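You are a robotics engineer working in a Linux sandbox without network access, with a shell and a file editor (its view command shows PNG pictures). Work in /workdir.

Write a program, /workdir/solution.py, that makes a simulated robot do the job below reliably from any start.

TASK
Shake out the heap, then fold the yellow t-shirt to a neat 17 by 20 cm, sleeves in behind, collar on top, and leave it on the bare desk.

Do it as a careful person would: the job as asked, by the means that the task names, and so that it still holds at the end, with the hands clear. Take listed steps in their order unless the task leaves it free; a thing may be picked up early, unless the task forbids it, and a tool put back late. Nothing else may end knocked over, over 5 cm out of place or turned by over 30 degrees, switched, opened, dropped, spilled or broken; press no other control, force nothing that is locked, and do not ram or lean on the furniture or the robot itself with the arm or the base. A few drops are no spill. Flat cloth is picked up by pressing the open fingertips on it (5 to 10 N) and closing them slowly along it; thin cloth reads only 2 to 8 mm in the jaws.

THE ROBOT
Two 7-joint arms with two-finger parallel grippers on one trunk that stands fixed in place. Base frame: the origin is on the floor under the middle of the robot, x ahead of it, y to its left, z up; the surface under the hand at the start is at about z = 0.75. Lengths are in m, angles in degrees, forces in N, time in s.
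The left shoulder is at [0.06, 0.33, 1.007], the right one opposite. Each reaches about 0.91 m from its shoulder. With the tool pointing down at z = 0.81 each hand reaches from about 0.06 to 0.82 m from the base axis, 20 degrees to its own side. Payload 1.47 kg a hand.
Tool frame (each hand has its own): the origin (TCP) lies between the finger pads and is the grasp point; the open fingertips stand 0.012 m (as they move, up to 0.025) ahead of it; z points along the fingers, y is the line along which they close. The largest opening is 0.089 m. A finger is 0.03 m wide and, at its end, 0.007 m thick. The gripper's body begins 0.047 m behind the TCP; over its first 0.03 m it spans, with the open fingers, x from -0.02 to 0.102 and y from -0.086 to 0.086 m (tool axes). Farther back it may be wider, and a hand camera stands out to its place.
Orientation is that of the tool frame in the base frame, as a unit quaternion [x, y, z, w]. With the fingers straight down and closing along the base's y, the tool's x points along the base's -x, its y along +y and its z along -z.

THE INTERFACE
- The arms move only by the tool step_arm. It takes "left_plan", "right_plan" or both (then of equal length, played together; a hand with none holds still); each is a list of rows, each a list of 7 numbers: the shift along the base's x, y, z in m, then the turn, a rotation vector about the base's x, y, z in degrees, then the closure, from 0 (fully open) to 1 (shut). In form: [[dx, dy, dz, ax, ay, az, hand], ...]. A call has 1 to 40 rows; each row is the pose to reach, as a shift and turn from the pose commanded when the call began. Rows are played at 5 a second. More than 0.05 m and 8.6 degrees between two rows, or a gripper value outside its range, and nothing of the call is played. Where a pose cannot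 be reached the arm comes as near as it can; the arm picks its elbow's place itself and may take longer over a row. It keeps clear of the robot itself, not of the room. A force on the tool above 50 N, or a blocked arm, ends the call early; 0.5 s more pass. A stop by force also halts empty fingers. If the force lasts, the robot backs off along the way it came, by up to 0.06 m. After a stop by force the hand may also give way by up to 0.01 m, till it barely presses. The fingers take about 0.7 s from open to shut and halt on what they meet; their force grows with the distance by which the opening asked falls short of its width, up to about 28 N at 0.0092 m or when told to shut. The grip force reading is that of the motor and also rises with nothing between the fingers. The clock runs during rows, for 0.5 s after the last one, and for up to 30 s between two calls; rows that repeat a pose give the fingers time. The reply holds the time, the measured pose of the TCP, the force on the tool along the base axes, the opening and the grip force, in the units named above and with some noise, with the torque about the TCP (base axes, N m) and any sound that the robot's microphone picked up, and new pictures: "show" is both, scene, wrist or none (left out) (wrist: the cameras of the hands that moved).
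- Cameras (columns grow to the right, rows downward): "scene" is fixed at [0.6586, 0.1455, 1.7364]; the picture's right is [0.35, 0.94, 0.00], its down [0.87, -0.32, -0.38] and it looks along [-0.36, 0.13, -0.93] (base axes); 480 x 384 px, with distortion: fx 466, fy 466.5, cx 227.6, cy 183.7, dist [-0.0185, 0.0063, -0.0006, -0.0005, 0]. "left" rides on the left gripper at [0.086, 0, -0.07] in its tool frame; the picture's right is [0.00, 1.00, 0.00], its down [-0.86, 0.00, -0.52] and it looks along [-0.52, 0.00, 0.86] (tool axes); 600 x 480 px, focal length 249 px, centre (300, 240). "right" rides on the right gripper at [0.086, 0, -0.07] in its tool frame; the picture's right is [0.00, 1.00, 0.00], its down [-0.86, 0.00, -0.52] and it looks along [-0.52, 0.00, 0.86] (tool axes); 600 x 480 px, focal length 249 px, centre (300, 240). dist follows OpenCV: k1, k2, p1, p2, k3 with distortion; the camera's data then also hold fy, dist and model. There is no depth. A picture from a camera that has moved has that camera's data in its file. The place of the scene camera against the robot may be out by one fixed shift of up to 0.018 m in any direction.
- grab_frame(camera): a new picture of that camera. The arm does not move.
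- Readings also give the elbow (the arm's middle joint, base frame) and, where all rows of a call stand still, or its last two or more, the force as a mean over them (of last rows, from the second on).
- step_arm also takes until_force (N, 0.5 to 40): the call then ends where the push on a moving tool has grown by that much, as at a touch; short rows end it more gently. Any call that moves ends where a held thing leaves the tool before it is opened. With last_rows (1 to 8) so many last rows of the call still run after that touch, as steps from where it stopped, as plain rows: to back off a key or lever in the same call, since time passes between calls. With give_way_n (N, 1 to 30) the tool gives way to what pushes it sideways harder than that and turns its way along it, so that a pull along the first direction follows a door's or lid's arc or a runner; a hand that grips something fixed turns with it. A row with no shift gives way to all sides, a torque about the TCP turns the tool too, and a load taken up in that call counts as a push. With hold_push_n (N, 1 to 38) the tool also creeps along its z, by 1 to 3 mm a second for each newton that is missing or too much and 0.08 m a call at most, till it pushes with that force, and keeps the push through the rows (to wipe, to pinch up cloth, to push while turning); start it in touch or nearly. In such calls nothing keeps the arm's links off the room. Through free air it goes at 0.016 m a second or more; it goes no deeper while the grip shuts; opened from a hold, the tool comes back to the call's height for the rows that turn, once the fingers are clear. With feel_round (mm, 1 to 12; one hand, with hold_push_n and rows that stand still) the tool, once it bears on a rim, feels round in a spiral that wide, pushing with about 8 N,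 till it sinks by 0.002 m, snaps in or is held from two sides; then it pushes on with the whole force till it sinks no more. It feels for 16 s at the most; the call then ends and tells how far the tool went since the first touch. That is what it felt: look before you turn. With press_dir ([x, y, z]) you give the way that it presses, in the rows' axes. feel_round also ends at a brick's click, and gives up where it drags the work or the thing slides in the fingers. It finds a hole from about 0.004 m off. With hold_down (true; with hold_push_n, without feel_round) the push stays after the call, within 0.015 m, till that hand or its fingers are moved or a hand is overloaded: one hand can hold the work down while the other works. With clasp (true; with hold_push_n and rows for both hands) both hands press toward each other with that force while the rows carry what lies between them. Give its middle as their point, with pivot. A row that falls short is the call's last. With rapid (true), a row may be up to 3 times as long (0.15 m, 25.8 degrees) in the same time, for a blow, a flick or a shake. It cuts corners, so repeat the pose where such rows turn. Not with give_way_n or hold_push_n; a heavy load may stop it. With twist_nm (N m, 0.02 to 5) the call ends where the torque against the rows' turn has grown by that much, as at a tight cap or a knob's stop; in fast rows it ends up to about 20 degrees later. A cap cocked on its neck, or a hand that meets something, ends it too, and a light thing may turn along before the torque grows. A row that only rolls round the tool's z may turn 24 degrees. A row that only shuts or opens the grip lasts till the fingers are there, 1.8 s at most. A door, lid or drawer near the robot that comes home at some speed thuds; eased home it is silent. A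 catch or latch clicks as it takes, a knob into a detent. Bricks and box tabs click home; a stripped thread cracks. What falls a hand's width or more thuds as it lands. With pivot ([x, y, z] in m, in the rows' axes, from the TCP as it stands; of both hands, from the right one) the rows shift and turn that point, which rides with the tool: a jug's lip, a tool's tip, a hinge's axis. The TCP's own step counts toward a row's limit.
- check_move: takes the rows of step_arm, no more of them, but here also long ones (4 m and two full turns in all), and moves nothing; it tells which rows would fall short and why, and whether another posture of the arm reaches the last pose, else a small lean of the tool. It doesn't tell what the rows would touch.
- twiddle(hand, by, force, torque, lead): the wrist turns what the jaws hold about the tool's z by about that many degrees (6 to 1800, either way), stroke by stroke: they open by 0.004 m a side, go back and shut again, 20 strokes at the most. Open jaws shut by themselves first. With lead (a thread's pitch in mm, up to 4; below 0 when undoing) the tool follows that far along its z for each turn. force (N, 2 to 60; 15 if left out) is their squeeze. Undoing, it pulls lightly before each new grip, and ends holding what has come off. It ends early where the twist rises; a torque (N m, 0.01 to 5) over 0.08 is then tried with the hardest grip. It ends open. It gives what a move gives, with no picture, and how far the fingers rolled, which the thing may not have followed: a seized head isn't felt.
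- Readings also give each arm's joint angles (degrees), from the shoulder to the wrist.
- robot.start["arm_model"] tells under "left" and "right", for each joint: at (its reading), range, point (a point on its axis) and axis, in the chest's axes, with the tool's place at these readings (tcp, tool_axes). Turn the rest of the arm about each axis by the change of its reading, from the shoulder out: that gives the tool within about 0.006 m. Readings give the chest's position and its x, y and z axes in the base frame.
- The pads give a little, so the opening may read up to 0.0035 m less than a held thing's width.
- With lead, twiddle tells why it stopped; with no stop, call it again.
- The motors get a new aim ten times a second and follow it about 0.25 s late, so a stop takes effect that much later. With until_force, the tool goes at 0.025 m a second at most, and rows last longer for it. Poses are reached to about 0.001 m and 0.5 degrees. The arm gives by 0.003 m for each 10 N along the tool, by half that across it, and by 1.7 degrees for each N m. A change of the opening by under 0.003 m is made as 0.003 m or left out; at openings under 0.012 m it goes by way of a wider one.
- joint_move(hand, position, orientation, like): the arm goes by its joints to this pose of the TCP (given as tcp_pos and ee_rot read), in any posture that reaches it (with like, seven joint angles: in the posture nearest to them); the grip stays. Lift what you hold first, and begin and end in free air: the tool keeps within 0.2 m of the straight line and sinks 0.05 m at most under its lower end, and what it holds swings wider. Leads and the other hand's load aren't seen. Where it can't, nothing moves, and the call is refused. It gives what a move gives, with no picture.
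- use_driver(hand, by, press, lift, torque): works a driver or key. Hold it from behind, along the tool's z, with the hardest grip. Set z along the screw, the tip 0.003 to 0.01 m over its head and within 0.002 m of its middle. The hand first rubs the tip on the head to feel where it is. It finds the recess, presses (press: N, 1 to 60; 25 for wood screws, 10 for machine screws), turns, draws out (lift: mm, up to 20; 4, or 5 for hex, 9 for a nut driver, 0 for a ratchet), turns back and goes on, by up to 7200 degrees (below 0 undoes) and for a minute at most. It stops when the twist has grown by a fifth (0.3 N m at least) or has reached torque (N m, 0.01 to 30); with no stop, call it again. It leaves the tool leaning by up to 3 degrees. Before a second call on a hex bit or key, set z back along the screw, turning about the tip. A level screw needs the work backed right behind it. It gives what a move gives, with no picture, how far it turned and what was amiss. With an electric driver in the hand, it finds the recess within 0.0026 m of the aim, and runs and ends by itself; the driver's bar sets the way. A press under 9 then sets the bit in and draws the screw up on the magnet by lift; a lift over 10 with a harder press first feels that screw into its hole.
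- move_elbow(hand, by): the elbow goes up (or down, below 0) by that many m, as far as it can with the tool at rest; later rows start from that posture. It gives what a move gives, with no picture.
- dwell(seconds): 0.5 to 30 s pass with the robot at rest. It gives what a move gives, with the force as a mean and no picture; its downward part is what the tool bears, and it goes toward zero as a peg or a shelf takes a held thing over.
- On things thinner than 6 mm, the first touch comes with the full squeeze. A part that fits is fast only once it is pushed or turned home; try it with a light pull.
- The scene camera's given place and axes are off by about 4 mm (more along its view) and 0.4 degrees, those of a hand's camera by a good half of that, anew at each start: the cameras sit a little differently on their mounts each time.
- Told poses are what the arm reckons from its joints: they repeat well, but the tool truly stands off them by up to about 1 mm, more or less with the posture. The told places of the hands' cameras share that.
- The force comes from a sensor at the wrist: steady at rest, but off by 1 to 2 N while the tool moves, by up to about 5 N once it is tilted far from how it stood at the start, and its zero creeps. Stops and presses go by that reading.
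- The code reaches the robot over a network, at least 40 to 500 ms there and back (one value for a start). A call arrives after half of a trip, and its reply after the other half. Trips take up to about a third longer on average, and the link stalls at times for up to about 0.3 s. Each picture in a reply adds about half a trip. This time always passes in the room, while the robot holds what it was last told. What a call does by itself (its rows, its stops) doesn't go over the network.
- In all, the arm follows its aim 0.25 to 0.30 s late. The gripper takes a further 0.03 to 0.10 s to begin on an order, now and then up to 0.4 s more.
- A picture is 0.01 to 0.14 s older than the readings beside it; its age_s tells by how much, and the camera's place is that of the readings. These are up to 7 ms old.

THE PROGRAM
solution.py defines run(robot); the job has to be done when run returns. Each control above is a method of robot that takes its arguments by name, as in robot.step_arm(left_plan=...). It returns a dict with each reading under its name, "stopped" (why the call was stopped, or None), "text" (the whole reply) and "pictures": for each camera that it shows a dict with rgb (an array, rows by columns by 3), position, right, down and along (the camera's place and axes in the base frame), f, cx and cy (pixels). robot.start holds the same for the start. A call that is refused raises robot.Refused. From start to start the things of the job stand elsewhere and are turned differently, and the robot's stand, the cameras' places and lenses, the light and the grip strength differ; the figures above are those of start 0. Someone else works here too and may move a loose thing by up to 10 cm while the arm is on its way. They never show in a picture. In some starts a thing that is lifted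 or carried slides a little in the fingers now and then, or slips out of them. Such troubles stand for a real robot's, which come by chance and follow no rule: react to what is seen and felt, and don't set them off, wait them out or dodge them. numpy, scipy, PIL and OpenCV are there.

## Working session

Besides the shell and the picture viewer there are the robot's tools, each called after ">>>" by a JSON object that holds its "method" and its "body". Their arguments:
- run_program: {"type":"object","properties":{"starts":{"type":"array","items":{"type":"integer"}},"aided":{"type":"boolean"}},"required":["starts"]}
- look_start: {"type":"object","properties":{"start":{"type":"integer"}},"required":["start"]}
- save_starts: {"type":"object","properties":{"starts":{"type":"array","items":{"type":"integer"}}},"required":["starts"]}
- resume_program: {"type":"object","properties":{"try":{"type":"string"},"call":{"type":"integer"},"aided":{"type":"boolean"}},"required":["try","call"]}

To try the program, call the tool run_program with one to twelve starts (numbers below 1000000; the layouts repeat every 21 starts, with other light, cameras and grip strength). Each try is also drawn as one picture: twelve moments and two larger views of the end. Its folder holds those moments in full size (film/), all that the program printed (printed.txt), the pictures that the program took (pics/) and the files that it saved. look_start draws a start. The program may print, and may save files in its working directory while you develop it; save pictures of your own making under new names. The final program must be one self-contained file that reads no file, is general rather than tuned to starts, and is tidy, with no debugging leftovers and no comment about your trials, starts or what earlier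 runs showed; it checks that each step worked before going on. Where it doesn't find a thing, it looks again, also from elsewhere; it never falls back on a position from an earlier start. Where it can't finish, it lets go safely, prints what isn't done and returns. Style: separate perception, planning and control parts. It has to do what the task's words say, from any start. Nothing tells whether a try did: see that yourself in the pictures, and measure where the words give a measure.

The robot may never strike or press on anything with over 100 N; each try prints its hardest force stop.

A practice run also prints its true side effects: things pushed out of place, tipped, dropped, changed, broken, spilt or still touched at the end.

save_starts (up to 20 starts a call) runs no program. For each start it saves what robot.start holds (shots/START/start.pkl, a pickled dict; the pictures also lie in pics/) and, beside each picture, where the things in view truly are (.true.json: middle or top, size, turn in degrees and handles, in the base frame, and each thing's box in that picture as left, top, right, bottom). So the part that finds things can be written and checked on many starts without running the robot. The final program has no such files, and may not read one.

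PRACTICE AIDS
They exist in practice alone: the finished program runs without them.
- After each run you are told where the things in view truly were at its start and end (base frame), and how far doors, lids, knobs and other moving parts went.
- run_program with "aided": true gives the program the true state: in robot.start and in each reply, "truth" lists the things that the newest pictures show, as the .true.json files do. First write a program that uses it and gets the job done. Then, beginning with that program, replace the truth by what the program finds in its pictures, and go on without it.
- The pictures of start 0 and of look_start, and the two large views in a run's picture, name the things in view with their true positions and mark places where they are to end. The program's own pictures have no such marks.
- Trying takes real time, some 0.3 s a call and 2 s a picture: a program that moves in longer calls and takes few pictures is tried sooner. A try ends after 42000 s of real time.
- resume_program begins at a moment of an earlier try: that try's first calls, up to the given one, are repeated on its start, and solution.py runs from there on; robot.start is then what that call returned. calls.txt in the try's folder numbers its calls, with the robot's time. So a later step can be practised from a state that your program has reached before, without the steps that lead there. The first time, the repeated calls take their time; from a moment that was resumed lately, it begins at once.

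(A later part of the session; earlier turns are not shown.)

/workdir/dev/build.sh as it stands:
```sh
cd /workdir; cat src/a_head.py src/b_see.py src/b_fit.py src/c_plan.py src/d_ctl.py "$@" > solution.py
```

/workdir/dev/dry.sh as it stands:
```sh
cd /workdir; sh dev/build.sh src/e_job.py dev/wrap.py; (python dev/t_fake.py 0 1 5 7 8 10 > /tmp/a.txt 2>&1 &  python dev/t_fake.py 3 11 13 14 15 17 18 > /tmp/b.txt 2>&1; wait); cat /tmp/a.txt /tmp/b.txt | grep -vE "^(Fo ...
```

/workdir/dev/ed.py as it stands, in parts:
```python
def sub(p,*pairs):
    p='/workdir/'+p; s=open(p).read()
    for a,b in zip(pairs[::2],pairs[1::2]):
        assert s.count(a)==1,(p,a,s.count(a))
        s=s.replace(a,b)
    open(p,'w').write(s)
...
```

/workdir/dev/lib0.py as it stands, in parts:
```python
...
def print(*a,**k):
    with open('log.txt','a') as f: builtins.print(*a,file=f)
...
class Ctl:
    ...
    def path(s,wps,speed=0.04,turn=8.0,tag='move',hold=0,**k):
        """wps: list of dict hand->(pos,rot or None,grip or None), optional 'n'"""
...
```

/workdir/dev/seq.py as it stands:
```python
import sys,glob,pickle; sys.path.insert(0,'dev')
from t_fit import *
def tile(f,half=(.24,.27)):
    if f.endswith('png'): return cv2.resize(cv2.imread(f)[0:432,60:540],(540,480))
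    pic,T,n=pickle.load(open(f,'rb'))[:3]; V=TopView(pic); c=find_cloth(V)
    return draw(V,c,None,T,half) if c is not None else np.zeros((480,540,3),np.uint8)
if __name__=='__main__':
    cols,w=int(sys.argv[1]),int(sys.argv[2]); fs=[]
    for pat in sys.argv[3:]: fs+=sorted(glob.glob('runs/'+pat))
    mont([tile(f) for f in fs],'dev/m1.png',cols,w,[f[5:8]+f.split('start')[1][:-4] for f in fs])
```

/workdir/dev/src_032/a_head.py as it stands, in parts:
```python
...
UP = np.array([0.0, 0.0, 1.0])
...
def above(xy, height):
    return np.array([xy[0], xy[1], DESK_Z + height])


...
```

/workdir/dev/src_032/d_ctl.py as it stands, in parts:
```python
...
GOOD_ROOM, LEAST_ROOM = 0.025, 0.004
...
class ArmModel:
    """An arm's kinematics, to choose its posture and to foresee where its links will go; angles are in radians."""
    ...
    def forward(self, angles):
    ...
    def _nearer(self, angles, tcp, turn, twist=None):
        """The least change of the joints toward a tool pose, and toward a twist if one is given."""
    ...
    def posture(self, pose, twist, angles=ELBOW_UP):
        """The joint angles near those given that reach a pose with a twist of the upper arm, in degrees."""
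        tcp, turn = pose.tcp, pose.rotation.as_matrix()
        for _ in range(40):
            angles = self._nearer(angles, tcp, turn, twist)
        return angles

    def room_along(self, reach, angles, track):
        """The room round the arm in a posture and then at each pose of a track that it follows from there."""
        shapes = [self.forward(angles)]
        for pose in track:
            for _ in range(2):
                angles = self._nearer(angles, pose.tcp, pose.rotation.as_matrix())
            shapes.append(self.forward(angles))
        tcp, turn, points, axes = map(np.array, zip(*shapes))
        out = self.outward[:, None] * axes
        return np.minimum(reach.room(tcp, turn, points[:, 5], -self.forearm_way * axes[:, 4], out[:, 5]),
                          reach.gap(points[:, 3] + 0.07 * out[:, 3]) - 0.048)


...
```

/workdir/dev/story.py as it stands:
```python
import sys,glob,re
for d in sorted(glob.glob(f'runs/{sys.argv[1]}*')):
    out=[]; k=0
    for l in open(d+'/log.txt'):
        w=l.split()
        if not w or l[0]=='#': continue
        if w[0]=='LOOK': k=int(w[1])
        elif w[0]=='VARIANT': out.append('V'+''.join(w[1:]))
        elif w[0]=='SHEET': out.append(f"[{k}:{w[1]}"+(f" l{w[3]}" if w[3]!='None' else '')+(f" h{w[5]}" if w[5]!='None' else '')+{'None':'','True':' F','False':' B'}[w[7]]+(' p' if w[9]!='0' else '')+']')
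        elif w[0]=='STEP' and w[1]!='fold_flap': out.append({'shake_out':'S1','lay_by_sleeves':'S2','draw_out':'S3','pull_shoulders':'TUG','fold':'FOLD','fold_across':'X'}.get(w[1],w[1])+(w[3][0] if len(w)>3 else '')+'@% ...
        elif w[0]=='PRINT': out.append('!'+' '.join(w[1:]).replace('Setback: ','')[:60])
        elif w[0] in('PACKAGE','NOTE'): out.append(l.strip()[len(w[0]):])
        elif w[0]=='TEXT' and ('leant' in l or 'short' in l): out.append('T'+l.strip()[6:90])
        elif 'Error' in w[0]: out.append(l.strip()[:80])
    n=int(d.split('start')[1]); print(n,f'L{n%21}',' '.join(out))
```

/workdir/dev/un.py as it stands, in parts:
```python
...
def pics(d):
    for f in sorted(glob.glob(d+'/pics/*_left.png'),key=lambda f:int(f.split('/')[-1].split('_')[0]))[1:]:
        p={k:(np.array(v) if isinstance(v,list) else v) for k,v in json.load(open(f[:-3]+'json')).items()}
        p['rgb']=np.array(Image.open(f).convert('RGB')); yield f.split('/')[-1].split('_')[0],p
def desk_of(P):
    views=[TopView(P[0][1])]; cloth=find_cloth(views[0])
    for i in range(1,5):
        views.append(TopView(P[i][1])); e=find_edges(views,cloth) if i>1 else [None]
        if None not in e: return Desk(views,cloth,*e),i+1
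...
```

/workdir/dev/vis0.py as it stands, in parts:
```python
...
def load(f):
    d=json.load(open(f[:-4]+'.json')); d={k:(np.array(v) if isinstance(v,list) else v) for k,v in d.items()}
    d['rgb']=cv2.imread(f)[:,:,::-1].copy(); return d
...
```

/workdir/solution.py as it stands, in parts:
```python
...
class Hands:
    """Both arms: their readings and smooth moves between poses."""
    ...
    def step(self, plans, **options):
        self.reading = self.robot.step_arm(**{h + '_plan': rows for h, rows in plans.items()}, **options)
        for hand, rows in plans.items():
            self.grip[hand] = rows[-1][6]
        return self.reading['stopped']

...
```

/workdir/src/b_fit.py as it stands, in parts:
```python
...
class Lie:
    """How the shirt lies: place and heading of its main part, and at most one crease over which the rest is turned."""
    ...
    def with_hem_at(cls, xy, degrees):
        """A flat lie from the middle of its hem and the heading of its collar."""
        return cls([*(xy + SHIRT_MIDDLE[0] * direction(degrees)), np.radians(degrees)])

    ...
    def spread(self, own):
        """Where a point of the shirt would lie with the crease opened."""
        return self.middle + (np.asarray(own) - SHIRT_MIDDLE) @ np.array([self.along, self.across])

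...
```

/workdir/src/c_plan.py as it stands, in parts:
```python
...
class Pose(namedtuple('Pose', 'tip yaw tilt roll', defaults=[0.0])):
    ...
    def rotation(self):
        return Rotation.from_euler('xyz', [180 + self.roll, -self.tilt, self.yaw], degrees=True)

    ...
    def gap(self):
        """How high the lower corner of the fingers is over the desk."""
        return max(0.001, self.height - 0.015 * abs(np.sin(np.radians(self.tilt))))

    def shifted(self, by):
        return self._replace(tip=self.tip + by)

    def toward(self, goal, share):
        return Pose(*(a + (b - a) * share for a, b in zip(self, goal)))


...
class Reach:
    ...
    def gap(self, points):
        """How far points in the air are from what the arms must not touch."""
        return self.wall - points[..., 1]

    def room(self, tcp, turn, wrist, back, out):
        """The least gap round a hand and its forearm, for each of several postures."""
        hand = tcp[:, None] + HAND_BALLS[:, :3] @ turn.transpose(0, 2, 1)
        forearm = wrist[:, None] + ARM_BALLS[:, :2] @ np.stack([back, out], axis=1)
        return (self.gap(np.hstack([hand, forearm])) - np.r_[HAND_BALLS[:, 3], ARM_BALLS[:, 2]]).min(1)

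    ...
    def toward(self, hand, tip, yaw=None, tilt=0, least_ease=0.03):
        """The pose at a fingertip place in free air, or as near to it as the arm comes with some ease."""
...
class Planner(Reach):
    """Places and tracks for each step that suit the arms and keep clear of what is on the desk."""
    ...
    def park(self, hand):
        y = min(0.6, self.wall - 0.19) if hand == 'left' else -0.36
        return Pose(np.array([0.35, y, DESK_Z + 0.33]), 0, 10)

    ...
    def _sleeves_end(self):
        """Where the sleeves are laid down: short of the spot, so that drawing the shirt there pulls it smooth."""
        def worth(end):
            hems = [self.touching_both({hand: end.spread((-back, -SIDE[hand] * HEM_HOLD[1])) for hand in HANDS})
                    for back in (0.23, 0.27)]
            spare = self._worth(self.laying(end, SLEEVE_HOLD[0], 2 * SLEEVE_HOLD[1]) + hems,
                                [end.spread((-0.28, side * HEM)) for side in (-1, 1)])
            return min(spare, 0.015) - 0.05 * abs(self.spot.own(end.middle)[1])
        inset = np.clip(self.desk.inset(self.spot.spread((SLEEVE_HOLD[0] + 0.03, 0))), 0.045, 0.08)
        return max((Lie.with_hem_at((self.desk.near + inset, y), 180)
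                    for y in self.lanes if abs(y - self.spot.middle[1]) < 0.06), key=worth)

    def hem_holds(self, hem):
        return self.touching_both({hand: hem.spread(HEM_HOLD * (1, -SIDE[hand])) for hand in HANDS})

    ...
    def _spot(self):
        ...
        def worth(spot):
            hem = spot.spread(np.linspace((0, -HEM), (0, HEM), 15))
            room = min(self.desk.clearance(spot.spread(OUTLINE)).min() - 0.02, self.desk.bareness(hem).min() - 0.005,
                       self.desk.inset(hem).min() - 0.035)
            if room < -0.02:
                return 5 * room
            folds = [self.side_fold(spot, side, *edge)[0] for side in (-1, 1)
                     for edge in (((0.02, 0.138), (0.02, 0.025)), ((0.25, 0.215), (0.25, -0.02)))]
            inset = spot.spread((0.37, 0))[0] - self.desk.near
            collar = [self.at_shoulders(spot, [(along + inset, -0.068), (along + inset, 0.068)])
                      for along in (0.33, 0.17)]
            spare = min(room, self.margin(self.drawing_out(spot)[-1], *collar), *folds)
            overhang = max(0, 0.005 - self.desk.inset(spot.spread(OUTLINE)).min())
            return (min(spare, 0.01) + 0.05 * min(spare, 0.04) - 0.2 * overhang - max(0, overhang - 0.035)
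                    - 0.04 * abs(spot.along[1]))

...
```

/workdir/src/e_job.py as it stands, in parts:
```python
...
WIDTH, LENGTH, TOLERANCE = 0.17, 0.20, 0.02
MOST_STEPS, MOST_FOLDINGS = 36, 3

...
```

>>> {"method": "run_program", "body": {"starts": [703,704,696,685,680,701,698,673,675,661,683,651], "aided": true}}

```text
start 703: the program ran to its end; ended at 246 s after 106 calls; force stops 0; side effects: none; picture: runs/033_start703/film.png
truly, at the start (base frame, m): bare desk top [0.715, -0.106, 0.75], turned -90.0 degrees; yellow t-shirt middle [0.648, 0.309, 0.784], its own corners (two of the hem, then the upper outer ends) [[0.547, 0.292, 0.753], [0.638, 0.275, 0.751], [0.705, 0.228, 0.754], [0.628, 0.409, 0.751]], the middle of its top edge [0.747, 0.336, 0.761], 23% lying open
truly, at the end (base frame, m): bare desk top [0.715, -0.106, 0.75], turned -90.0 degrees; yellow t-shirt middle [0.665, 0.136, 0.755], its own corners (two of the hem, then the upper outer ends) [[0.863, 0.272, 0.752], [0.85, -0.004, 0.755], [0.565, -0.068, 0.763], [0.568, 0.344, 0.76]], the middle of its top edge [0.552, 0.127, 0.752], 88% lying open
time up

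start 704: the program ran to its end; ended at 234 s after 95 calls; force stops 0; side effects: none; picture: runs/033_start704/film.png
truly, at the start (base frame, m): bare desk top [0.515, 0.294, 0.75], turned -90.0 degrees; yellow t-shirt middle [0.433, 0.712, 0.784], its own corners (two of the hem, then the upper outer ends) [[0.35, 0.654, 0.753], [0.439, 0.677, 0.751], [0.52, 0.663, 0.754], [0.374, 0.794, 0.751]], the middle of its top edge [0.513, 0.778, 0.761], 23% lying open; white box middle [0.712, 0.05, 0.825], turned -93.0 degrees; blue towel middle [0.437, -0.212, 0.771], its own corners [[0.443, -0.167, 0.753], [0.511, -0.279, 0.753], [0.442, -0.33, 0.758], [0.334, -0.127, 0.754]], 29% lying open
truly, at the end (base frame, m): bare desk top [0.515, 0.294, 0.75], turned -90.0 degrees; yellow t-shirt middle [0.438, 0.467, 0.753], its own corners (two of the hem, then the upper outer ends) [[0.64, 0.612, 0.752], [0.619, 0.337, 0.76], [0.34, 0.245, 0.753], [0.341, 0.686, 0.758]], the middle of its top edge [0.277, 0.468, 0.731], 97% lying open; blue towel middle [0.437, -0.212, 0.771], its own corners [[0.443, -0.167, 0.753], [0.511, -0.279, 0.753], [0.442, -0.33, 0.758], [0.334, -0.127, 0.754]], 29% lying open
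time up

start 696: the program ran to its end; ended at 181 s after 87 calls; force stops 0; side effects: none; picture: runs/033_start696/film.png
truly, at the start (base frame, m): bare desk top [0.665, -0.156, 0.75], turned -90.0 degrees; yellow t-shirt middle [0.607, 0.289, 0.784], its own corners (two of the hem, then the upper outer ends) [[0.506, 0.295, 0.753], [0.59, 0.258, 0.751], [0.645, 0.197, 0.754], [0.611, 0.391, 0.751]], the middle of its top edge [0.711, 0.292, 0.761], 23% lying open
truly, at the end (base frame, m): bare desk top [0.665, -0.156, 0.75], turned -90.0 degrees; yellow t-shirt middle [0.573, 0.208, 0.759], its own corners (two of the hem, then the upper outer ends) [[0.714, 0.193, 0.752], [0.757, 0.074, 0.759], [0.52, 0.048, 0.761], [0.53, 0.301, 0.793]], the middle of its top edge [0.543, 0.239, 0.756], 57% lying open
time up

start 685: the program ran to its end; ended at 141 s after 67 calls; force stops 0; side effects: none; picture: runs/033_start685/film.png
truly, at the start (base frame, m): bare desk top [0.565, 0.144, 0.75], turned -90.0 degrees; yellow t-shirt middle [0.518, 0.594, 0.784], its own corners (two of the hem, then the upper outer ends) [[0.417, 0.602, 0.753], [0.5, 0.563, 0.751], [0.554, 0.501, 0.754], [0.524, 0.695, 0.751]], the middle of its top edge [0.621, 0.594, 0.761], 23% lying open; white box middle [0.762, -0.1, 0.825], turned -93.0 degrees
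truly, at the end (base frame, m): bare desk top [0.565, 0.144, 0.75], turned -90.0 degrees; yellow t-shirt middle [0.439, 0.286, 0.759], its own corners (two of the hem, then the upper outer ends) [[0.439, 0.079, 0.756], [0.599, 0.28, 0.762], [0.41, 0.531, 0.768], [0.44, 0.111, 0.751]], the middle of its top edge [0.479, 0.341, 0.752], 46% lying open; blue towel middle [0.487, -0.362, 0.771], its own corners [[0.493, -0.317, 0.753], [0.561, -0.429, 0.753], [0.492, -0.48, 0.758], [0.384, -0.277, 0.754]], 29% lying open
time up

start 680: the program ran to its end; ended at 239 s after 113 calls; force stops 0; side effects: none; picture: runs/033_start680/film.png
truly, at the start (base frame, m): bare desk top [0.415, 0.194, 0.75], turned -90.0 degrees; yellow t-shirt middle [0.302, 0.694, 0.784], its own corners (two of the hem, then the upper outer ends) [[0.204, 0.666, 0.753], [0.296, 0.659, 0.751], [0.368, 0.62, 0.754], [0.272, 0.791, 0.751]], the middle of its top edge [0.398, 0.731, 0.761], 23% lying open; white box middle [0.612, -0.05, 0.825], turned -93.0 degrees; thick USB cable middle [0.72, 0.166, 0.759]; camera base middle [0.784, 0.055, 0.76], turned -128.0 degrees; blue towel middle [0.337, -0.312, 0.771], its own corners [[0.343, -0.267, 0.753], [0.411, -0.379, 0.753], [0.342, -0.43, 0.758], [0.234, -0.227, 0.754]], 29% lying open; battery charger plug middle [0.789, 0.149, 0.755], turned 100.0 degrees
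truly, at the end (base frame, m): bare desk top [0.415, 0.194, 0.75], turned -90.0 degrees; yellow t-shirt middle [0.389, 0.459, 0.754], its own corners (two of the hem, then the upper outer ends) [[0.597, 0.582, 0.752], [0.563, 0.309, 0.759], [0.29, 0.26, 0.761], [0.293, 0.66, 0.751]], the middle of its top edge [0.236, 0.477, 0.752], 91% lying open; blue towel middle [0.337, -0.312, 0.771], its own corners [[0.343, -0.267, 0.753], [0.411, -0.379, 0.753], [0.342, -0.43, 0.758], [0.234, -0.227, 0.754]], 29% lying open
time up

start 701: the program ran to its end; ended at 130 s after 64 calls; force stops 0; side effects: none; picture: runs/033_start701/film.png
truly, at the start (base frame, m): bare desk top [0.415, 0.194, 0.75], turned -90.0 degrees; yellow t-shirt middle [0.302, 0.694, 0.784], its own corners (two of the hem, then the upper outer ends) [[0.204, 0.666, 0.753], [0.296, 0.659, 0.751], [0.368, 0.62, 0.754], [0.272, 0.791, 0.751]], the middle of its top edge [0.398, 0.731, 0.761], 23% lying open; white box middle [0.612, -0.05, 0.825], turned -93.0 degrees; thick USB cable middle [0.72, 0.166, 0.759]; battery charger plug middle [0.789, 0.149, 0.755], turned 100.0 degrees; blue towel middle [0.337, -0.312, 0.771], its own corners [[0.343, -0.267, 0.753], [0.411, -0.379, 0.753], [0.342, -0.43, 0.758], [0.234, -0.227, 0.754]], 29% lying open
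truly, at the end (base frame, m): bare desk top [0.415, 0.194, 0.75], turned -90.0 degrees; yellow t-shirt middle [0.343, 0.301, 0.777], its own corners (two of the hem, then the upper outer ends) [[0.448, 0.305, 0.754], [0.298, 0.151, 0.764], [0.38, 0.193, 0.763], [0.395, 0.311, 0.816]], the middle of its top edge [0.389, 0.358, 0.769], 26% lying open; blue towel middle [0.337, -0.312, 0.771], its own corners [[0.343, -0.267, 0.753], [0.411, -0.379, 0.753], [0.342, -0.43, 0.758], [0.234, -0.227, 0.754]], 29% lying open
time up

start 698: the program ran to its end; ended at 214 s after 86 calls; force stops 0; side effects: none; picture: runs/033_start698/film.png
truly, at the start (base frame, m): bare desk top [0.465, 0.244, 0.75], turned -90.0 degrees; yellow t-shirt middle [0.403, 0.718, 0.784], its own corners (two of the hem, then the upper outer ends) [[0.315, 0.668, 0.753], [0.406, 0.683, 0.751], [0.485, 0.661, 0.754], [0.351, 0.805, 0.751]], the middle of its top edge [0.488, 0.777, 0.761], 23% lying open; white box middle [0.662, 0.0, 0.825], turned -93.0 degrees; blue towel middle [0.387, -0.262, 0.771], its own corners [[0.393, -0.217, 0.753], [0.461, -0.329, 0.753], [0.392, -0.38, 0.758], [0.284, -0.177, 0.754]], 29% lying open; thick USB cable middle [0.77, 0.216, 0.759]; camera base middle [0.834, 0.106, 0.76], turned -128.0 degrees
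truly, at the end (base frame, m): bare desk top [0.465, 0.244, 0.75], turned -90.0 degrees; yellow t-shirt middle [0.429, 0.425, 0.755], its own corners (two of the hem, then the upper outer ends) [[0.611, 0.554, 0.751], [0.613, 0.29, 0.752], [0.335, 0.206, 0.751], [0.362, 0.618, 0.751]], the middle of its top edge [0.262, 0.427, 0.752], 92% lying open; blue towel middle [0.387, -0.262, 0.771], its own corners [[0.393, -0.217, 0.753], [0.461, -0.329, 0.753], [0.392, -0.38, 0.758], [0.284, -0.177, 0.754]], 29% lying open
time up

start 673: the program ran to its end; ended at 255 s after 110 calls; force stops 0; side effects: none; picture: runs/033_start673/film.png
truly, at the start (base frame, m): bare desk top [0.515, -0.106, 0.75], turned -90.0 degrees; yellow t-shirt middle [0.47, 0.403, 0.784], its own corners (two of the hem, then the upper outer ends) [[0.37, 0.383, 0.753], [0.462, 0.369, 0.751], [0.53, 0.324, 0.754], [0.448, 0.502, 0.751]], the middle of its top edge [0.569, 0.433, 0.761], 23% lying open
truly, at the end (base frame, m): bare desk top [0.515, -0.106, 0.75], turned -90.0 degrees; yellow t-shirt middle [0.479, 0.117, 0.754], its own corners (two of the hem, then the upper outer ends) [[0.681, 0.241, 0.754], [0.669, -0.034, 0.752], [0.37, -0.067, 0.765], [0.387, 0.328, 0.756]], the middle of its top edge [0.309, 0.122, 0.752], 93% lying open; blue towel middle [0.437, -0.612, 0.771], its own corners [[0.443, -0.567, 0.753], [0.511, -0.679, 0.753], [0.442, -0.73, 0.758], [0.334, -0.527, 0.754]], 29% lying open
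time up

start 675: the program ran to its end; ended at 238 s after 111 calls; force stops 0; side effects: none; picture: runs/033_start675/film.png
truly, at the start (base frame, m): bare desk top [0.665, -0.156, 0.75], turned -90.0 degrees; yellow t-shirt middle [0.607, 0.289, 0.784], its own corners (two of the hem, then the upper outer ends) [[0.506, 0.295, 0.753], [0.59, 0.258, 0.751], [0.645, 0.197, 0.754], [0.611, 0.391, 0.751]], the middle of its top edge [0.711, 0.292, 0.761], 23% lying open
truly, at the end (base frame, m): bare desk top [0.665, -0.156, 0.75], turned -90.0 degrees; yellow t-shirt middle [0.584, 0.112, 0.753], its own corners (two of the hem, then the upper outer ends) [[0.783, 0.246, 0.754], [0.766, -0.018, 0.752], [0.48, -0.101, 0.761], [0.486, 0.324, 0.757]], the middle of its top edge [0.428, 0.112, 0.742], 93% lying open
time up

start 661: the program ran to its end; ended at 214 s after 99 calls; force stops 0; side effects: none; picture: runs/033_start661/film.png
truly, at the start (base frame, m): bare desk top [0.715, -0.106, 0.75], turned -90.0 degrees; yellow t-shirt middle [0.648, 0.309, 0.784], its own corners (two of the hem, then the upper outer ends) [[0.547, 0.292, 0.753], [0.638, 0.275, 0.751], [0.705, 0.228, 0.754], [0.628, 0.409, 0.751]], the middle of its top edge [0.747, 0.336, 0.761], 23% lying open
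truly, at the end (base frame, m): bare desk top [0.715, -0.106, 0.75], turned -90.0 degrees; yellow t-shirt middle [0.636, 0.142, 0.754], its own corners (two of the hem, then the upper outer ends) [[0.836, 0.275, 0.757], [0.822, 0.013, 0.76], [0.516, 0.016, 0.766], [0.509, 0.309, 0.752]], the middle of its top edge [0.473, 0.139, 0.735], 90% lying open
time up

start 683: the program ran to its end; ended at 230 s after 89 calls; force stops 0; side effects: none; picture: runs/033_start683/film.png
truly, at the start (base frame, m): bare desk top [0.515, 0.294, 0.75], turned -90.0 degrees; yellow t-shirt middle [0.433, 0.712, 0.784], its own corners (two of the hem, then the upper outer ends) [[0.35, 0.654, 0.753], [0.439, 0.677, 0.751], [0.52, 0.663, 0.754], [0.374, 0.794, 0.751]], the middle of its top edge [0.513, 0.778, 0.761], 23% lying open; white box middle [0.712, 0.05, 0.825], turned -93.0 degrees; blue towel middle [0.437, -0.212, 0.771], its own corners [[0.443, -0.167, 0.753], [0.511, -0.279, 0.753], [0.442, -0.33, 0.758], [0.334, -0.127, 0.754]], 29% lying open; camera base middle [0.884, 0.156, 0.76], turned -128.0 degrees; thick USB cable middle [0.82, 0.266, 0.759]
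truly, at the end (base frame, m): bare desk top [0.515, 0.294, 0.75], turned -90.0 degrees; yellow t-shirt middle [0.44, 0.484, 0.754], its own corners (two of the hem, then the upper outer ends) [[0.658, 0.605, 0.755], [0.614, 0.336, 0.755], [0.304, 0.318, 0.751], [0.338, 0.646, 0.768]], the middle of its top edge [0.273, 0.498, 0.742], 93% lying open; blue towel middle [0.437, -0.212, 0.771], its own corners [[0.443, -0.167, 0.753], [0.511, -0.279, 0.753], [0.442, -0.33, 0.758], [0.334, -0.127, 0.754]], 29% lying open
time up

start 651: the program ran to its end; ended at 205 s after 90 calls; force stops 0; side effects: none; picture: runs/033_start651/film.png
truly, at the start (base frame, m): bare desk top [0.515, 0.094, 0.75], turned -90.0 degrees; yellow t-shirt middle [0.451, 0.559, 0.784], its own corners (two of the hem, then the upper outer ends) [[0.359, 0.514, 0.753], [0.451, 0.524, 0.751], [0.529, 0.497, 0.754], [0.404, 0.649, 0.751]], the middle of its top edge [0.539, 0.612, 0.761], 23% lying open; white box middle [0.712, -0.15, 0.825], turned -93.0 degrees; thick USB cable middle [0.82, 0.066, 0.759]
truly, at the end (base frame, m): bare desk top [0.515, 0.094, 0.75], turned -90.0 degrees; yellow t-shirt middle [0.46, 0.323, 0.753], its own corners (two of the hem, then the upper outer ends) [[0.665, 0.461, 0.756], [0.646, 0.187, 0.763], [0.356, 0.105, 0.752], [0.357, 0.54, 0.753]], the middle of its top edge [0.29, 0.321, 0.752], 97% lying open; blue towel middle [0.437, -0.412, 0.771], its own corners [[0.443, -0.367, 0.753], [0.511, -0.479, 0.753], [0.442, -0.53, 0.758], [0.334, -0.327, 0.754]], 29% lying open
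time up
```

```bash
cd /workdir; python dev/story.py 033 | sed -E 's/\[[0-9]+:[^]]*\]//g; s/  +/ /g'
```

```text
651 L0 V33 S1l@21 S2@80 len 290 hem-near 335 S3@119 len 374 hem-near 381 FLAT S3@152 len 366 hem-near 385 FLAT TUG@184 len 374 hem-near 371 FLAT
661 L10 V33 S1l@22 S1l@83 S2@148 len 280 hem-near 298 S3@184 len 368 hem-near 353 FLAT
673 L1 V33 S1l@22 len 279 hem-near 308 S3@86 len 372 hem-near 385 S1l@118 S2@185 len 273 hem-near 316 S3@223 len 370 hem-near 387 FLAT
675 L3 V33 S1l@23 len 273 hem-near 326 S1l@86 S2@146 len 272 hem-near 297 S3@188 len 356 hem-near 368 TUG@217 len 363 hem-near 345 FLAT
680 L8 V33 S1l@20 S1l@86 S2@143 len 293 hem-near 340 S3@179 len 352 hem-near 425 TUG@216 len 362 hem-near 398 FLAT
683 L11 V33 S1l@22 S2@97 len 295 hem-near 322 S2@137 len 293 hem-near 312 S3@181 T'right hand out of reach, approached as far as the arm can: row 2 (row 2: the arm is !the right arm has no room for a move len 374 hem-near 354 FLAT
685 L13 V33 S1l@20 S1l@80 
696 L3 V33 S1l@27 len 276 hem-near 322 S1l@84 S2@145 
698 L5 V33 S1l@23 S2@94 len 299 hem-near 339 S3@136 len 368 hem-near 380 FLAT S3@174 len 362 hem-near 382 FLAT
701 L8 V33 S1l@19 S1l@82 !stopped in row 7 (right hand): the held thing left the tool; 
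703 L10 V33 S1l@26 len 242 hem-near 303 S3@160 len 327 hem-near 381 TUG@193 len 319 hem-near 338 S3@213 len 338 hem-near 380
704 L11 V33 S1l@23 S2@93 len 297 hem-near 323 S3@142 T'right hand out of reach, approached as far as the arm can: row 3 (row 3: joint 5 at T'right hand out of reach, approached as far as the arm can: row 1 (row 1: joint 5 at !the right arm has no room for a move len 365 hem-near 351 FLAT S3@196 T'right hand out of reach, approached as far as the arm can: row 3 (row 3: the arm is !the fingers felt no desk len 368 hem-near 352 FLAT
```

```bash
cd /workdir && for d in runs/033_*; do echo ${d##*start} $(grep -E "^#[0-9]+ \[" $d/log.txt | tail -1 | cut -d' ' -f2,3); done | tr '\n' ';'; echo; for r in 683 704; do awk '/STEP draw_out/{f=1} f' runs/033_start$r/log.txt | head -22 | sed -E 's/l:\[[^r]*r:/r:/' | cut -c1-230 | tail -16; echo; done; python dev/seq.py 8 235 '033_start703/look*S[134].pkl' '033_start675/look*S[34].pkl' '033_start680/look*S[34].pkl' '033_start651/look*S4.pkl' '033_start683/look*S3.pkl' '033_start661/look*S3.pkl'
```

```text
651 [1910] t=204.8;661 [2083] t=213.8;673 [2557] t=254.1;675 [2418] t=237.5;680 [2235] t=239.1;683 [2284] t=229.3;685 [1641] t=140.6;696 [1994] t=180.7;698 [1940] t=213.2;701 [1409] t=129.9;703 [2662] t=245.9;704 [2007] t=232.7;
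#80 [2093] t=208.1 run/draw_out/pinch r:[0.5934, 0.362, 0.7794] F[-1.1, 0.0, 3.4] w0.01 g0.2 q[56, 92, -16, 22, 25, 17, -9]
   TEXT ['right hand out of reach, approached as far as the arm can: row 2 (row 2: the arm is stretched; short by 0.0 m and 0.0 degrees)']
#81 [2111] t=209.6 run/draw_out/pinch r:[0.5943, 0.3611, 0.7802] F[-0.3, -0.1, -0.1] w0.0023 g5.5 q[56, 92, -14, 22, 22, 17, -8]
#82 [2178] t=214.5 run/draw_out/move r:[0.3334, 0.3607, 1.0366] F[-0.5, 1.6, -0.7] w0.0023 g5.5 q[79, 38, -17, 62, 13, 56, -6]
#83 [2219] t=217.9 run/draw_out/move r:[0.6095, 0.3354, 0.7791] F[-1.2, 1.7, 2.2] w0.0023 g5.2 q[62, 83, -25, 42, 25, 9, 4]
#84 [2233] t=219.2 draw_out/let_go/move r:[0.6112, 0.3323, 0.779] F[0.7, -1.4, 2.8] w0.03 g0.1 q[62, 83, -25, 43, 26, 8, 4]
PRINT Setback: the right arm has no room for a move
#85 [2249] t=220.5 run/run/put_down r:[0.6105, 0.3337, 0.7785] F[0.3, -1.5, 1.8] w0.04 g0.1 q[62, 83, -25, 42, 25, 10, 4]
#86 [2270] t=222.4 run/put_down/move l:[0.6451, 0.6018, 0.9728] F[0.0, 0.0, -0.4] w0.0396 g0.0 q[-32, 38, 11, 64, -7, 79, 3]
#87 [2281] t=224.3 run/put_down/move r:[0.6089, 0.333, 0.9614] F[0.1, -0.8, -1.0] w0.04 g0.0 q[66, 60, -26, 58, 23, 12, 1]
#88 [2284] t=229.3 view/travel/move r:[0.3453, -0.3604, 1.1053] F[0.3, -0.7, -0.3] w0.0888 g0.0 q[138, 50, -160, 133, 20, 86, -28]
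#89 grab_frame left
LOOK 9 S3 call 89
SHEET a113 lie None hem 2.7 front None print 0
NOTE len 374 hem-near 354 FLAT
TIMEUP

#65 [1525] t=158.9 move/_make_room/swing_elbow r:[0.5967, 0.3598, 0.8034] F[-0.5, 0.0, 0.7] w0.0301 g0.0 q[-112, -103, 75, 30, 126, 38, -22]
#66 [1541] t=160.4 move/_make_room/swing_elbow r:[0.5976, 0.3584, 0.8029] F[0.3, -0.7, 0.2] w0.0301 g0.1 q[-113, -109, 52, 34, 145, 44, -17]
#67 [1557] t=162.2 move/_make_room/swing_elbow r:[0.597, 0.3589, 0.8028] F[0.3, -0.3, 0.2] w0.0301 g0.1 q[-119, -115, 26, 36, 164, 48, -9]
#68 [1569] t=163.4 move/_make_room/swing_elbow r:[0.5971, 0.3589, 0.8031] F[0.2, -0.5, 0.1] w0.0301 g0.1 q[-119, -115, 26, 36, 164, 48, -9]
#69 [1593] t=165.7 draw_out/pinch/move r:[0.5973, 0.3596, 0.7799] F[0.2, -0.1, 1.8] w0.0301 g0.1 q[-123, -111, 24, 23, 162, 40, -7]
   TEXT ['right hand out of reach, approached as far as the arm can: row 3 (row 3: joint 5 at its end (1 is at the shoulder); short by 0.006 m and 0.0 degrees)']
#70 [1667] t=171.5 run/draw_out/pinch r:[0.5969, 0.3594, 0.7799] F[0.1, 0.3, 3.1] w0.02 g0.4 q[-123, -110, 24, 23, 163, 40, -6]
   TEXT ['right hand out of reach, approached as far as the arm can: row 1 (row 1: joint 5 at its end (1 is at the shoulder); short by 0.0 m and 0.0 degrees)']
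#71 [1701] t=173.5 run/draw_out/pinch r:[0.5973, 0.3602, 0.7835] F[0.0, 0.6, 0.5] w0.0029 g7.9 q[-123, -111, 24, 24, 163, 41, -6]
#72 [1778] t=178.5 run/draw_out/move r:[0.3396, 0.3462, 1.0371] F[-0.1, 2.6, 0.2] w0.0029 g8.1 q[-84, -84, 54, 58, 115, 103, -23]
#73 [1832] t=182.2 run/draw_out/move r:[0.611, 0.3371, 0.7786] F[-0.5, 2.2, 2.9] w0.0029 g8.0 q[-109, -108, 72, 36, 122, 33, -10]
#74 [1846] t=183.6 draw_out/let_go/move r:[0.6137, 0.3348, 0.7782] F[0.8, -0.6, 3.7] w0.0301 g0.1 q[-108, -108, 73, 36, 122, 32, -10]
PRINT Setback: the right arm has no room for a move
#75 [1856] t=184.8 run/run/put_down r:[0.6132, 0.3355, 0.778] F[0.6, -0.7, 3.4] w0.0397 g0.0 q[-109, -108, 73, 36, 122, 32, -9]
#76 [1871] t=186.8 run/put_down/move l:[0.6302, 0.6044, 0.9738] F[-0.2, -0.7, -0.7] w0.0403 g0.2 q[-34, 34, 13, 70, -7, 77, 4]
#77 [1879] t=188.9 run/put_down/move r:[0.6123, 0.335, 0.9627] F[0.2, -0.2, 0.5] w0.04 g0.1 q[-101, -94, 72, 51, 117, 48, -15]
```

View /workdir/dev/m1.png

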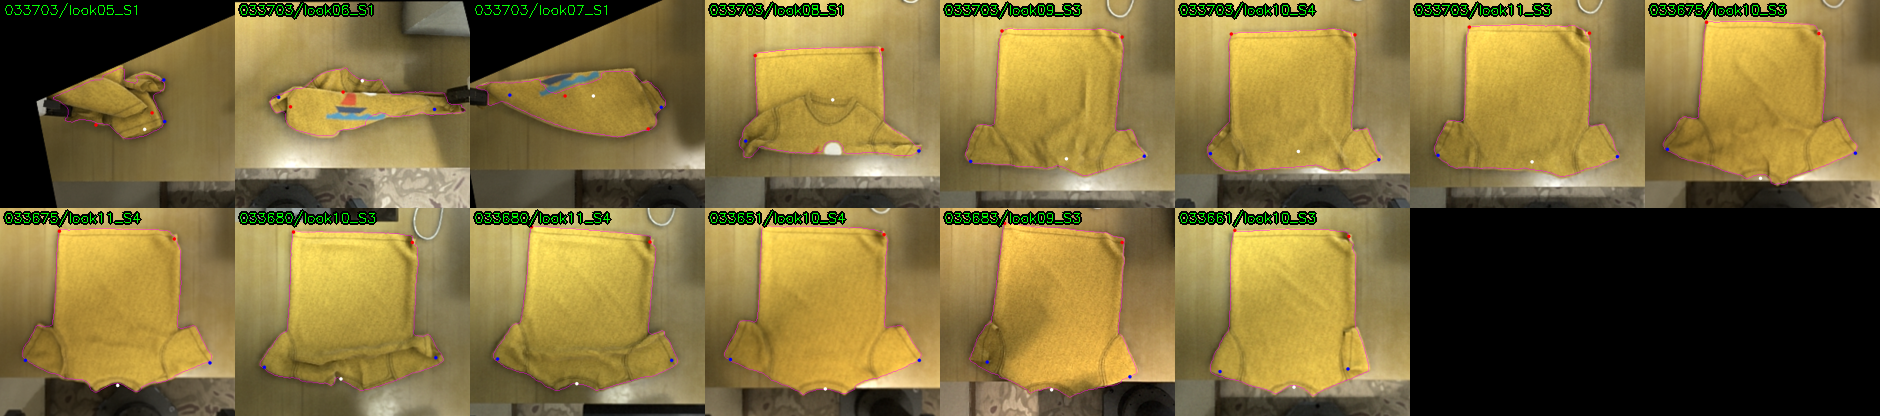

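```bash
cd /workdir && grep -E "^#(5[5-9]|6[0-5]) " runs/033_start704/log.txt | sed -E 's/l:\[[^r]*r:/r:/; s/F\[[^]]*\] w[0-9.]+ g[0-9.]+//' | cut -c1-170; for d in runs/033_* runs/031_*; do echo -n "${d##*start}:$(grep -oE "r:\[.*" $d/log.txt | grep -oE "q\[[-0-9]+, [-0-9]+, [-0-9]+" | awk -F', ' '$3>60||$3<-60' | wc -l) "; done
```

```text
#55 [1398] t=133.2 lay_by_sleeves/lay/move r:[0.3351, 0.3069, 0.7868]  q[63, 56, 6, 64, -6, 59, 3]
#56 [1431] t=135.3 lay/let_go/move r:[0.3351, 0.3069, 0.787]  q[63, 56, 6, 64, -6, 59, 3]
#57 [1442] t=136.8 lay/let_go/move r:[0.3348, 0.3064, 0.857]  q[63, 50, 7, 61, -6, 66, 2]
#58 [1445] t=141.5 view/travel/move r:[0.346, -0.3599, 1.1033]  q[28, -50, -20, 134, -18, 84, 14]
#59 grab_frame left
#60 [1449] t=145.2 _make_room/swing_elbow/straighten r:[0.3462, -0.3592, 1.1035]  q[-34, -48, 16, 134, 16, 84, -23]
#61 [1453] t=151.2 pinch/travel/move r:[0.5973, 0.3585, 0.8025]  q[-117, -87, 146, 31, 55, 19, -22]
#62 [1467] t=153.4 draw_out/pinch/move l:[0.5989, 0.6181, 0.778]  q[-38, 41, 12, 92, -10, 48, 6]
#63 [1495] t=155.8 move/_make_room/swing_elbow r:[0.5979, 0.3586, 0.8037]  q[-114, -92, 122, 28, 81, 25, -25]
#64 [1510] t=157.4 move/_make_room/swing_elbow r:[0.5974, 0.359, 0.8029]  q[-112, -97, 100, 28, 103, 31, -24]
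#65 [1525] t=158.9 move/_make_room/swing_elbow r:[0.5967, 0.3598, 0.8034]  q[-112, -103, 75, 30, 126, 38, -22]
651:0 661:0 673:0 675:0 680:0 683:1 685:0 696:0 698:0 701:0 703:0 704:13 672:0 673:0 675:0 677:0 679:0 680:0 682:0 683:0 685:0 686:0 689:0 690:0 
```

```bash
cd /workdir && PYTHONPATH=dev python - <<'E'
from ed import *
sub('src/d_ctl.py',
'''        shapes = [self.forward(angles)]
''','''        postures = [angles]
''',
'''            shapes.append(self.forward(angles))
        tcp, turn, points, axes = map(np.array, zip(*shapes))
''','''            postures.append(angles)
        tcp, turn, points, axes = map(np.array, zip(*map(self.forward, postures)))
''',
'''        return np.minimum(reach.room(tcp, turn, points[:, 5], -self.forearm_way * axes[:, 4], out[:, 5]),
                          reach.gap(points[:, 3] + 0.07 * out[:, 3]) - 0.048)
''','''        room = np.minimum(reach.room(tcp, turn, points[:, 5], -self.forearm_way * axes[:, 4], out[:, 5]),
                          reach.gap(points[:, 3] + 0.07 * out[:, 3]) - 0.048)
        wound_up = np.abs(np.array(postures)[:, 2]) > np.radians(55)
        return np.where(wound_up, np.minimum(room, LEAST_ROOM), room)
''')
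sub('src/c_plan.py','max(0, overhang - 0.035)','max(0, overhang - 0.04)',
'''0))), 0.045, 0.08)''','''0))), 0.05, 0.08)''')
sub('src/e_job.py','MOST_STEPS, MOST_FOLDINGS = 36, 3','MOST_STEPS, MOST_FOLDINGS = 40, 4')
E
sh dev/build.sh src/e_job.py; cat > dev/un9.py <<'E'
import sys,pickle; sys.path[:0]=['.','dev']
from un import *
st=pickle.load(open(glob.glob('shots/*/start.pkl')[0],'rb')); m=ArmModel(st,'right')
for r in ('704','683'):
    desk,k=desk_of(list(pics(glob.glob('runs/033*'+r)[-1]))); p=Planner(desk)
    g=p.hem_holds(Lie.with_hem_at((.612,.487),180))['right'].shifted(.025*UP); park=p.park('right'); mid=p.toward('right',above(g.tip,.22),g.yaw,g.tilt,.015)
    tr=[park.toward(mid,s) for s in np.linspace(0,1,18)[1:]]+[mid.toward(g,s) for s in np.linspace(0,1,6)[1:]]
    for tw in (0,-20,20):
        q=m.posture(park,tw); rm=m.room_along(p,q,tr).min()
        for x in tr:
            for _ in range(2): q=m._nearer(q,x.tcp,x.rotation.as_matrix())
        print(r,tw,round(rm,3),np.degrees(q).round())
    print('hem-near',p.spot.spread((0,0))[0]-desk.near)
E
python dev/un9.py
```

```text
704 0 -0.007 [ 37.  85.  40.  37. -68.  19.  29.]
704 -20 0.036 [ 45.  79.  14.  41. -31.  11.  17.]
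704 20 0.004 [-116.  -83.  150.   38.   56.   16.  -27.]
hem-near 0.3494109274929602
683 0 -0.007 [ 37.  85.  40.  37. -68.  19.  29.]
683 -20 0.036 [ 45.  79.  14.  41. -31.  11.  17.]
683 20 0.004 [-116.  -83.  150.   38.   56.   16.  -27.]
hem-near 0.3438771112827228
```

```bash
cd /workdir && sh dev/build.sh src/e_job.py dev/wrap.py; (python dev/t_fake.py 11 5 > /tmp/a.txt 2>&1 &  python dev/t_fake.py 10 14 > /tmp/b.txt 2>&1; wait); cat /tmp/a.txt /tmp/b.txt | grep -vE "^(Folded|time up)" | cut -c1-250
sh dev/build.sh src/e_job.py; cp solution.py dev/final034.py; awk 'length>120' solution.py
cat >> solution.py <<'E'


class OutOfTime(BaseException):
    """The real time allowed for one go is used up."""


def run(robot, job=run, step=Hands.step):
    import time
    end = time.time() + 7900

    def timed_step(*arguments, **options):
        if time.time() > end:
            raise OutOfTime
        return step(*arguments, **options)
    Hands.step = timed_step
    try:
        job(robot)
    except OutOfTime:
        print('Not done: out of time.')
E
python -c "import solution"
```

```text
11 sim 814 cpu 19 [] retwists 7 (41, 198, 'fold_flap/pinch/travel', 10) (18, 136, 'draw_out', -16) (27, 22) (42, 5)
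5 sim 852 cpu 17 [] retwists 11 (4, 359, 'finish/flatten/smooth', -58) (21, 73, 'shake_out/lay', -6) (27, 19) (41, 13)
10 sim 847 cpu 19 [] retwists 9 (36, 13, 'look/view/travel', -33) (51, 70, 'shake_out/lay', 15) (49, 25) (48, 13)
14 sim 825 cpu 16 [] retwists 10 (38, 149, 'fold_flap/pinch/travel', 17) (29, 78, 'shake_out/lay', -5) (34, 22) (50, 20)
```

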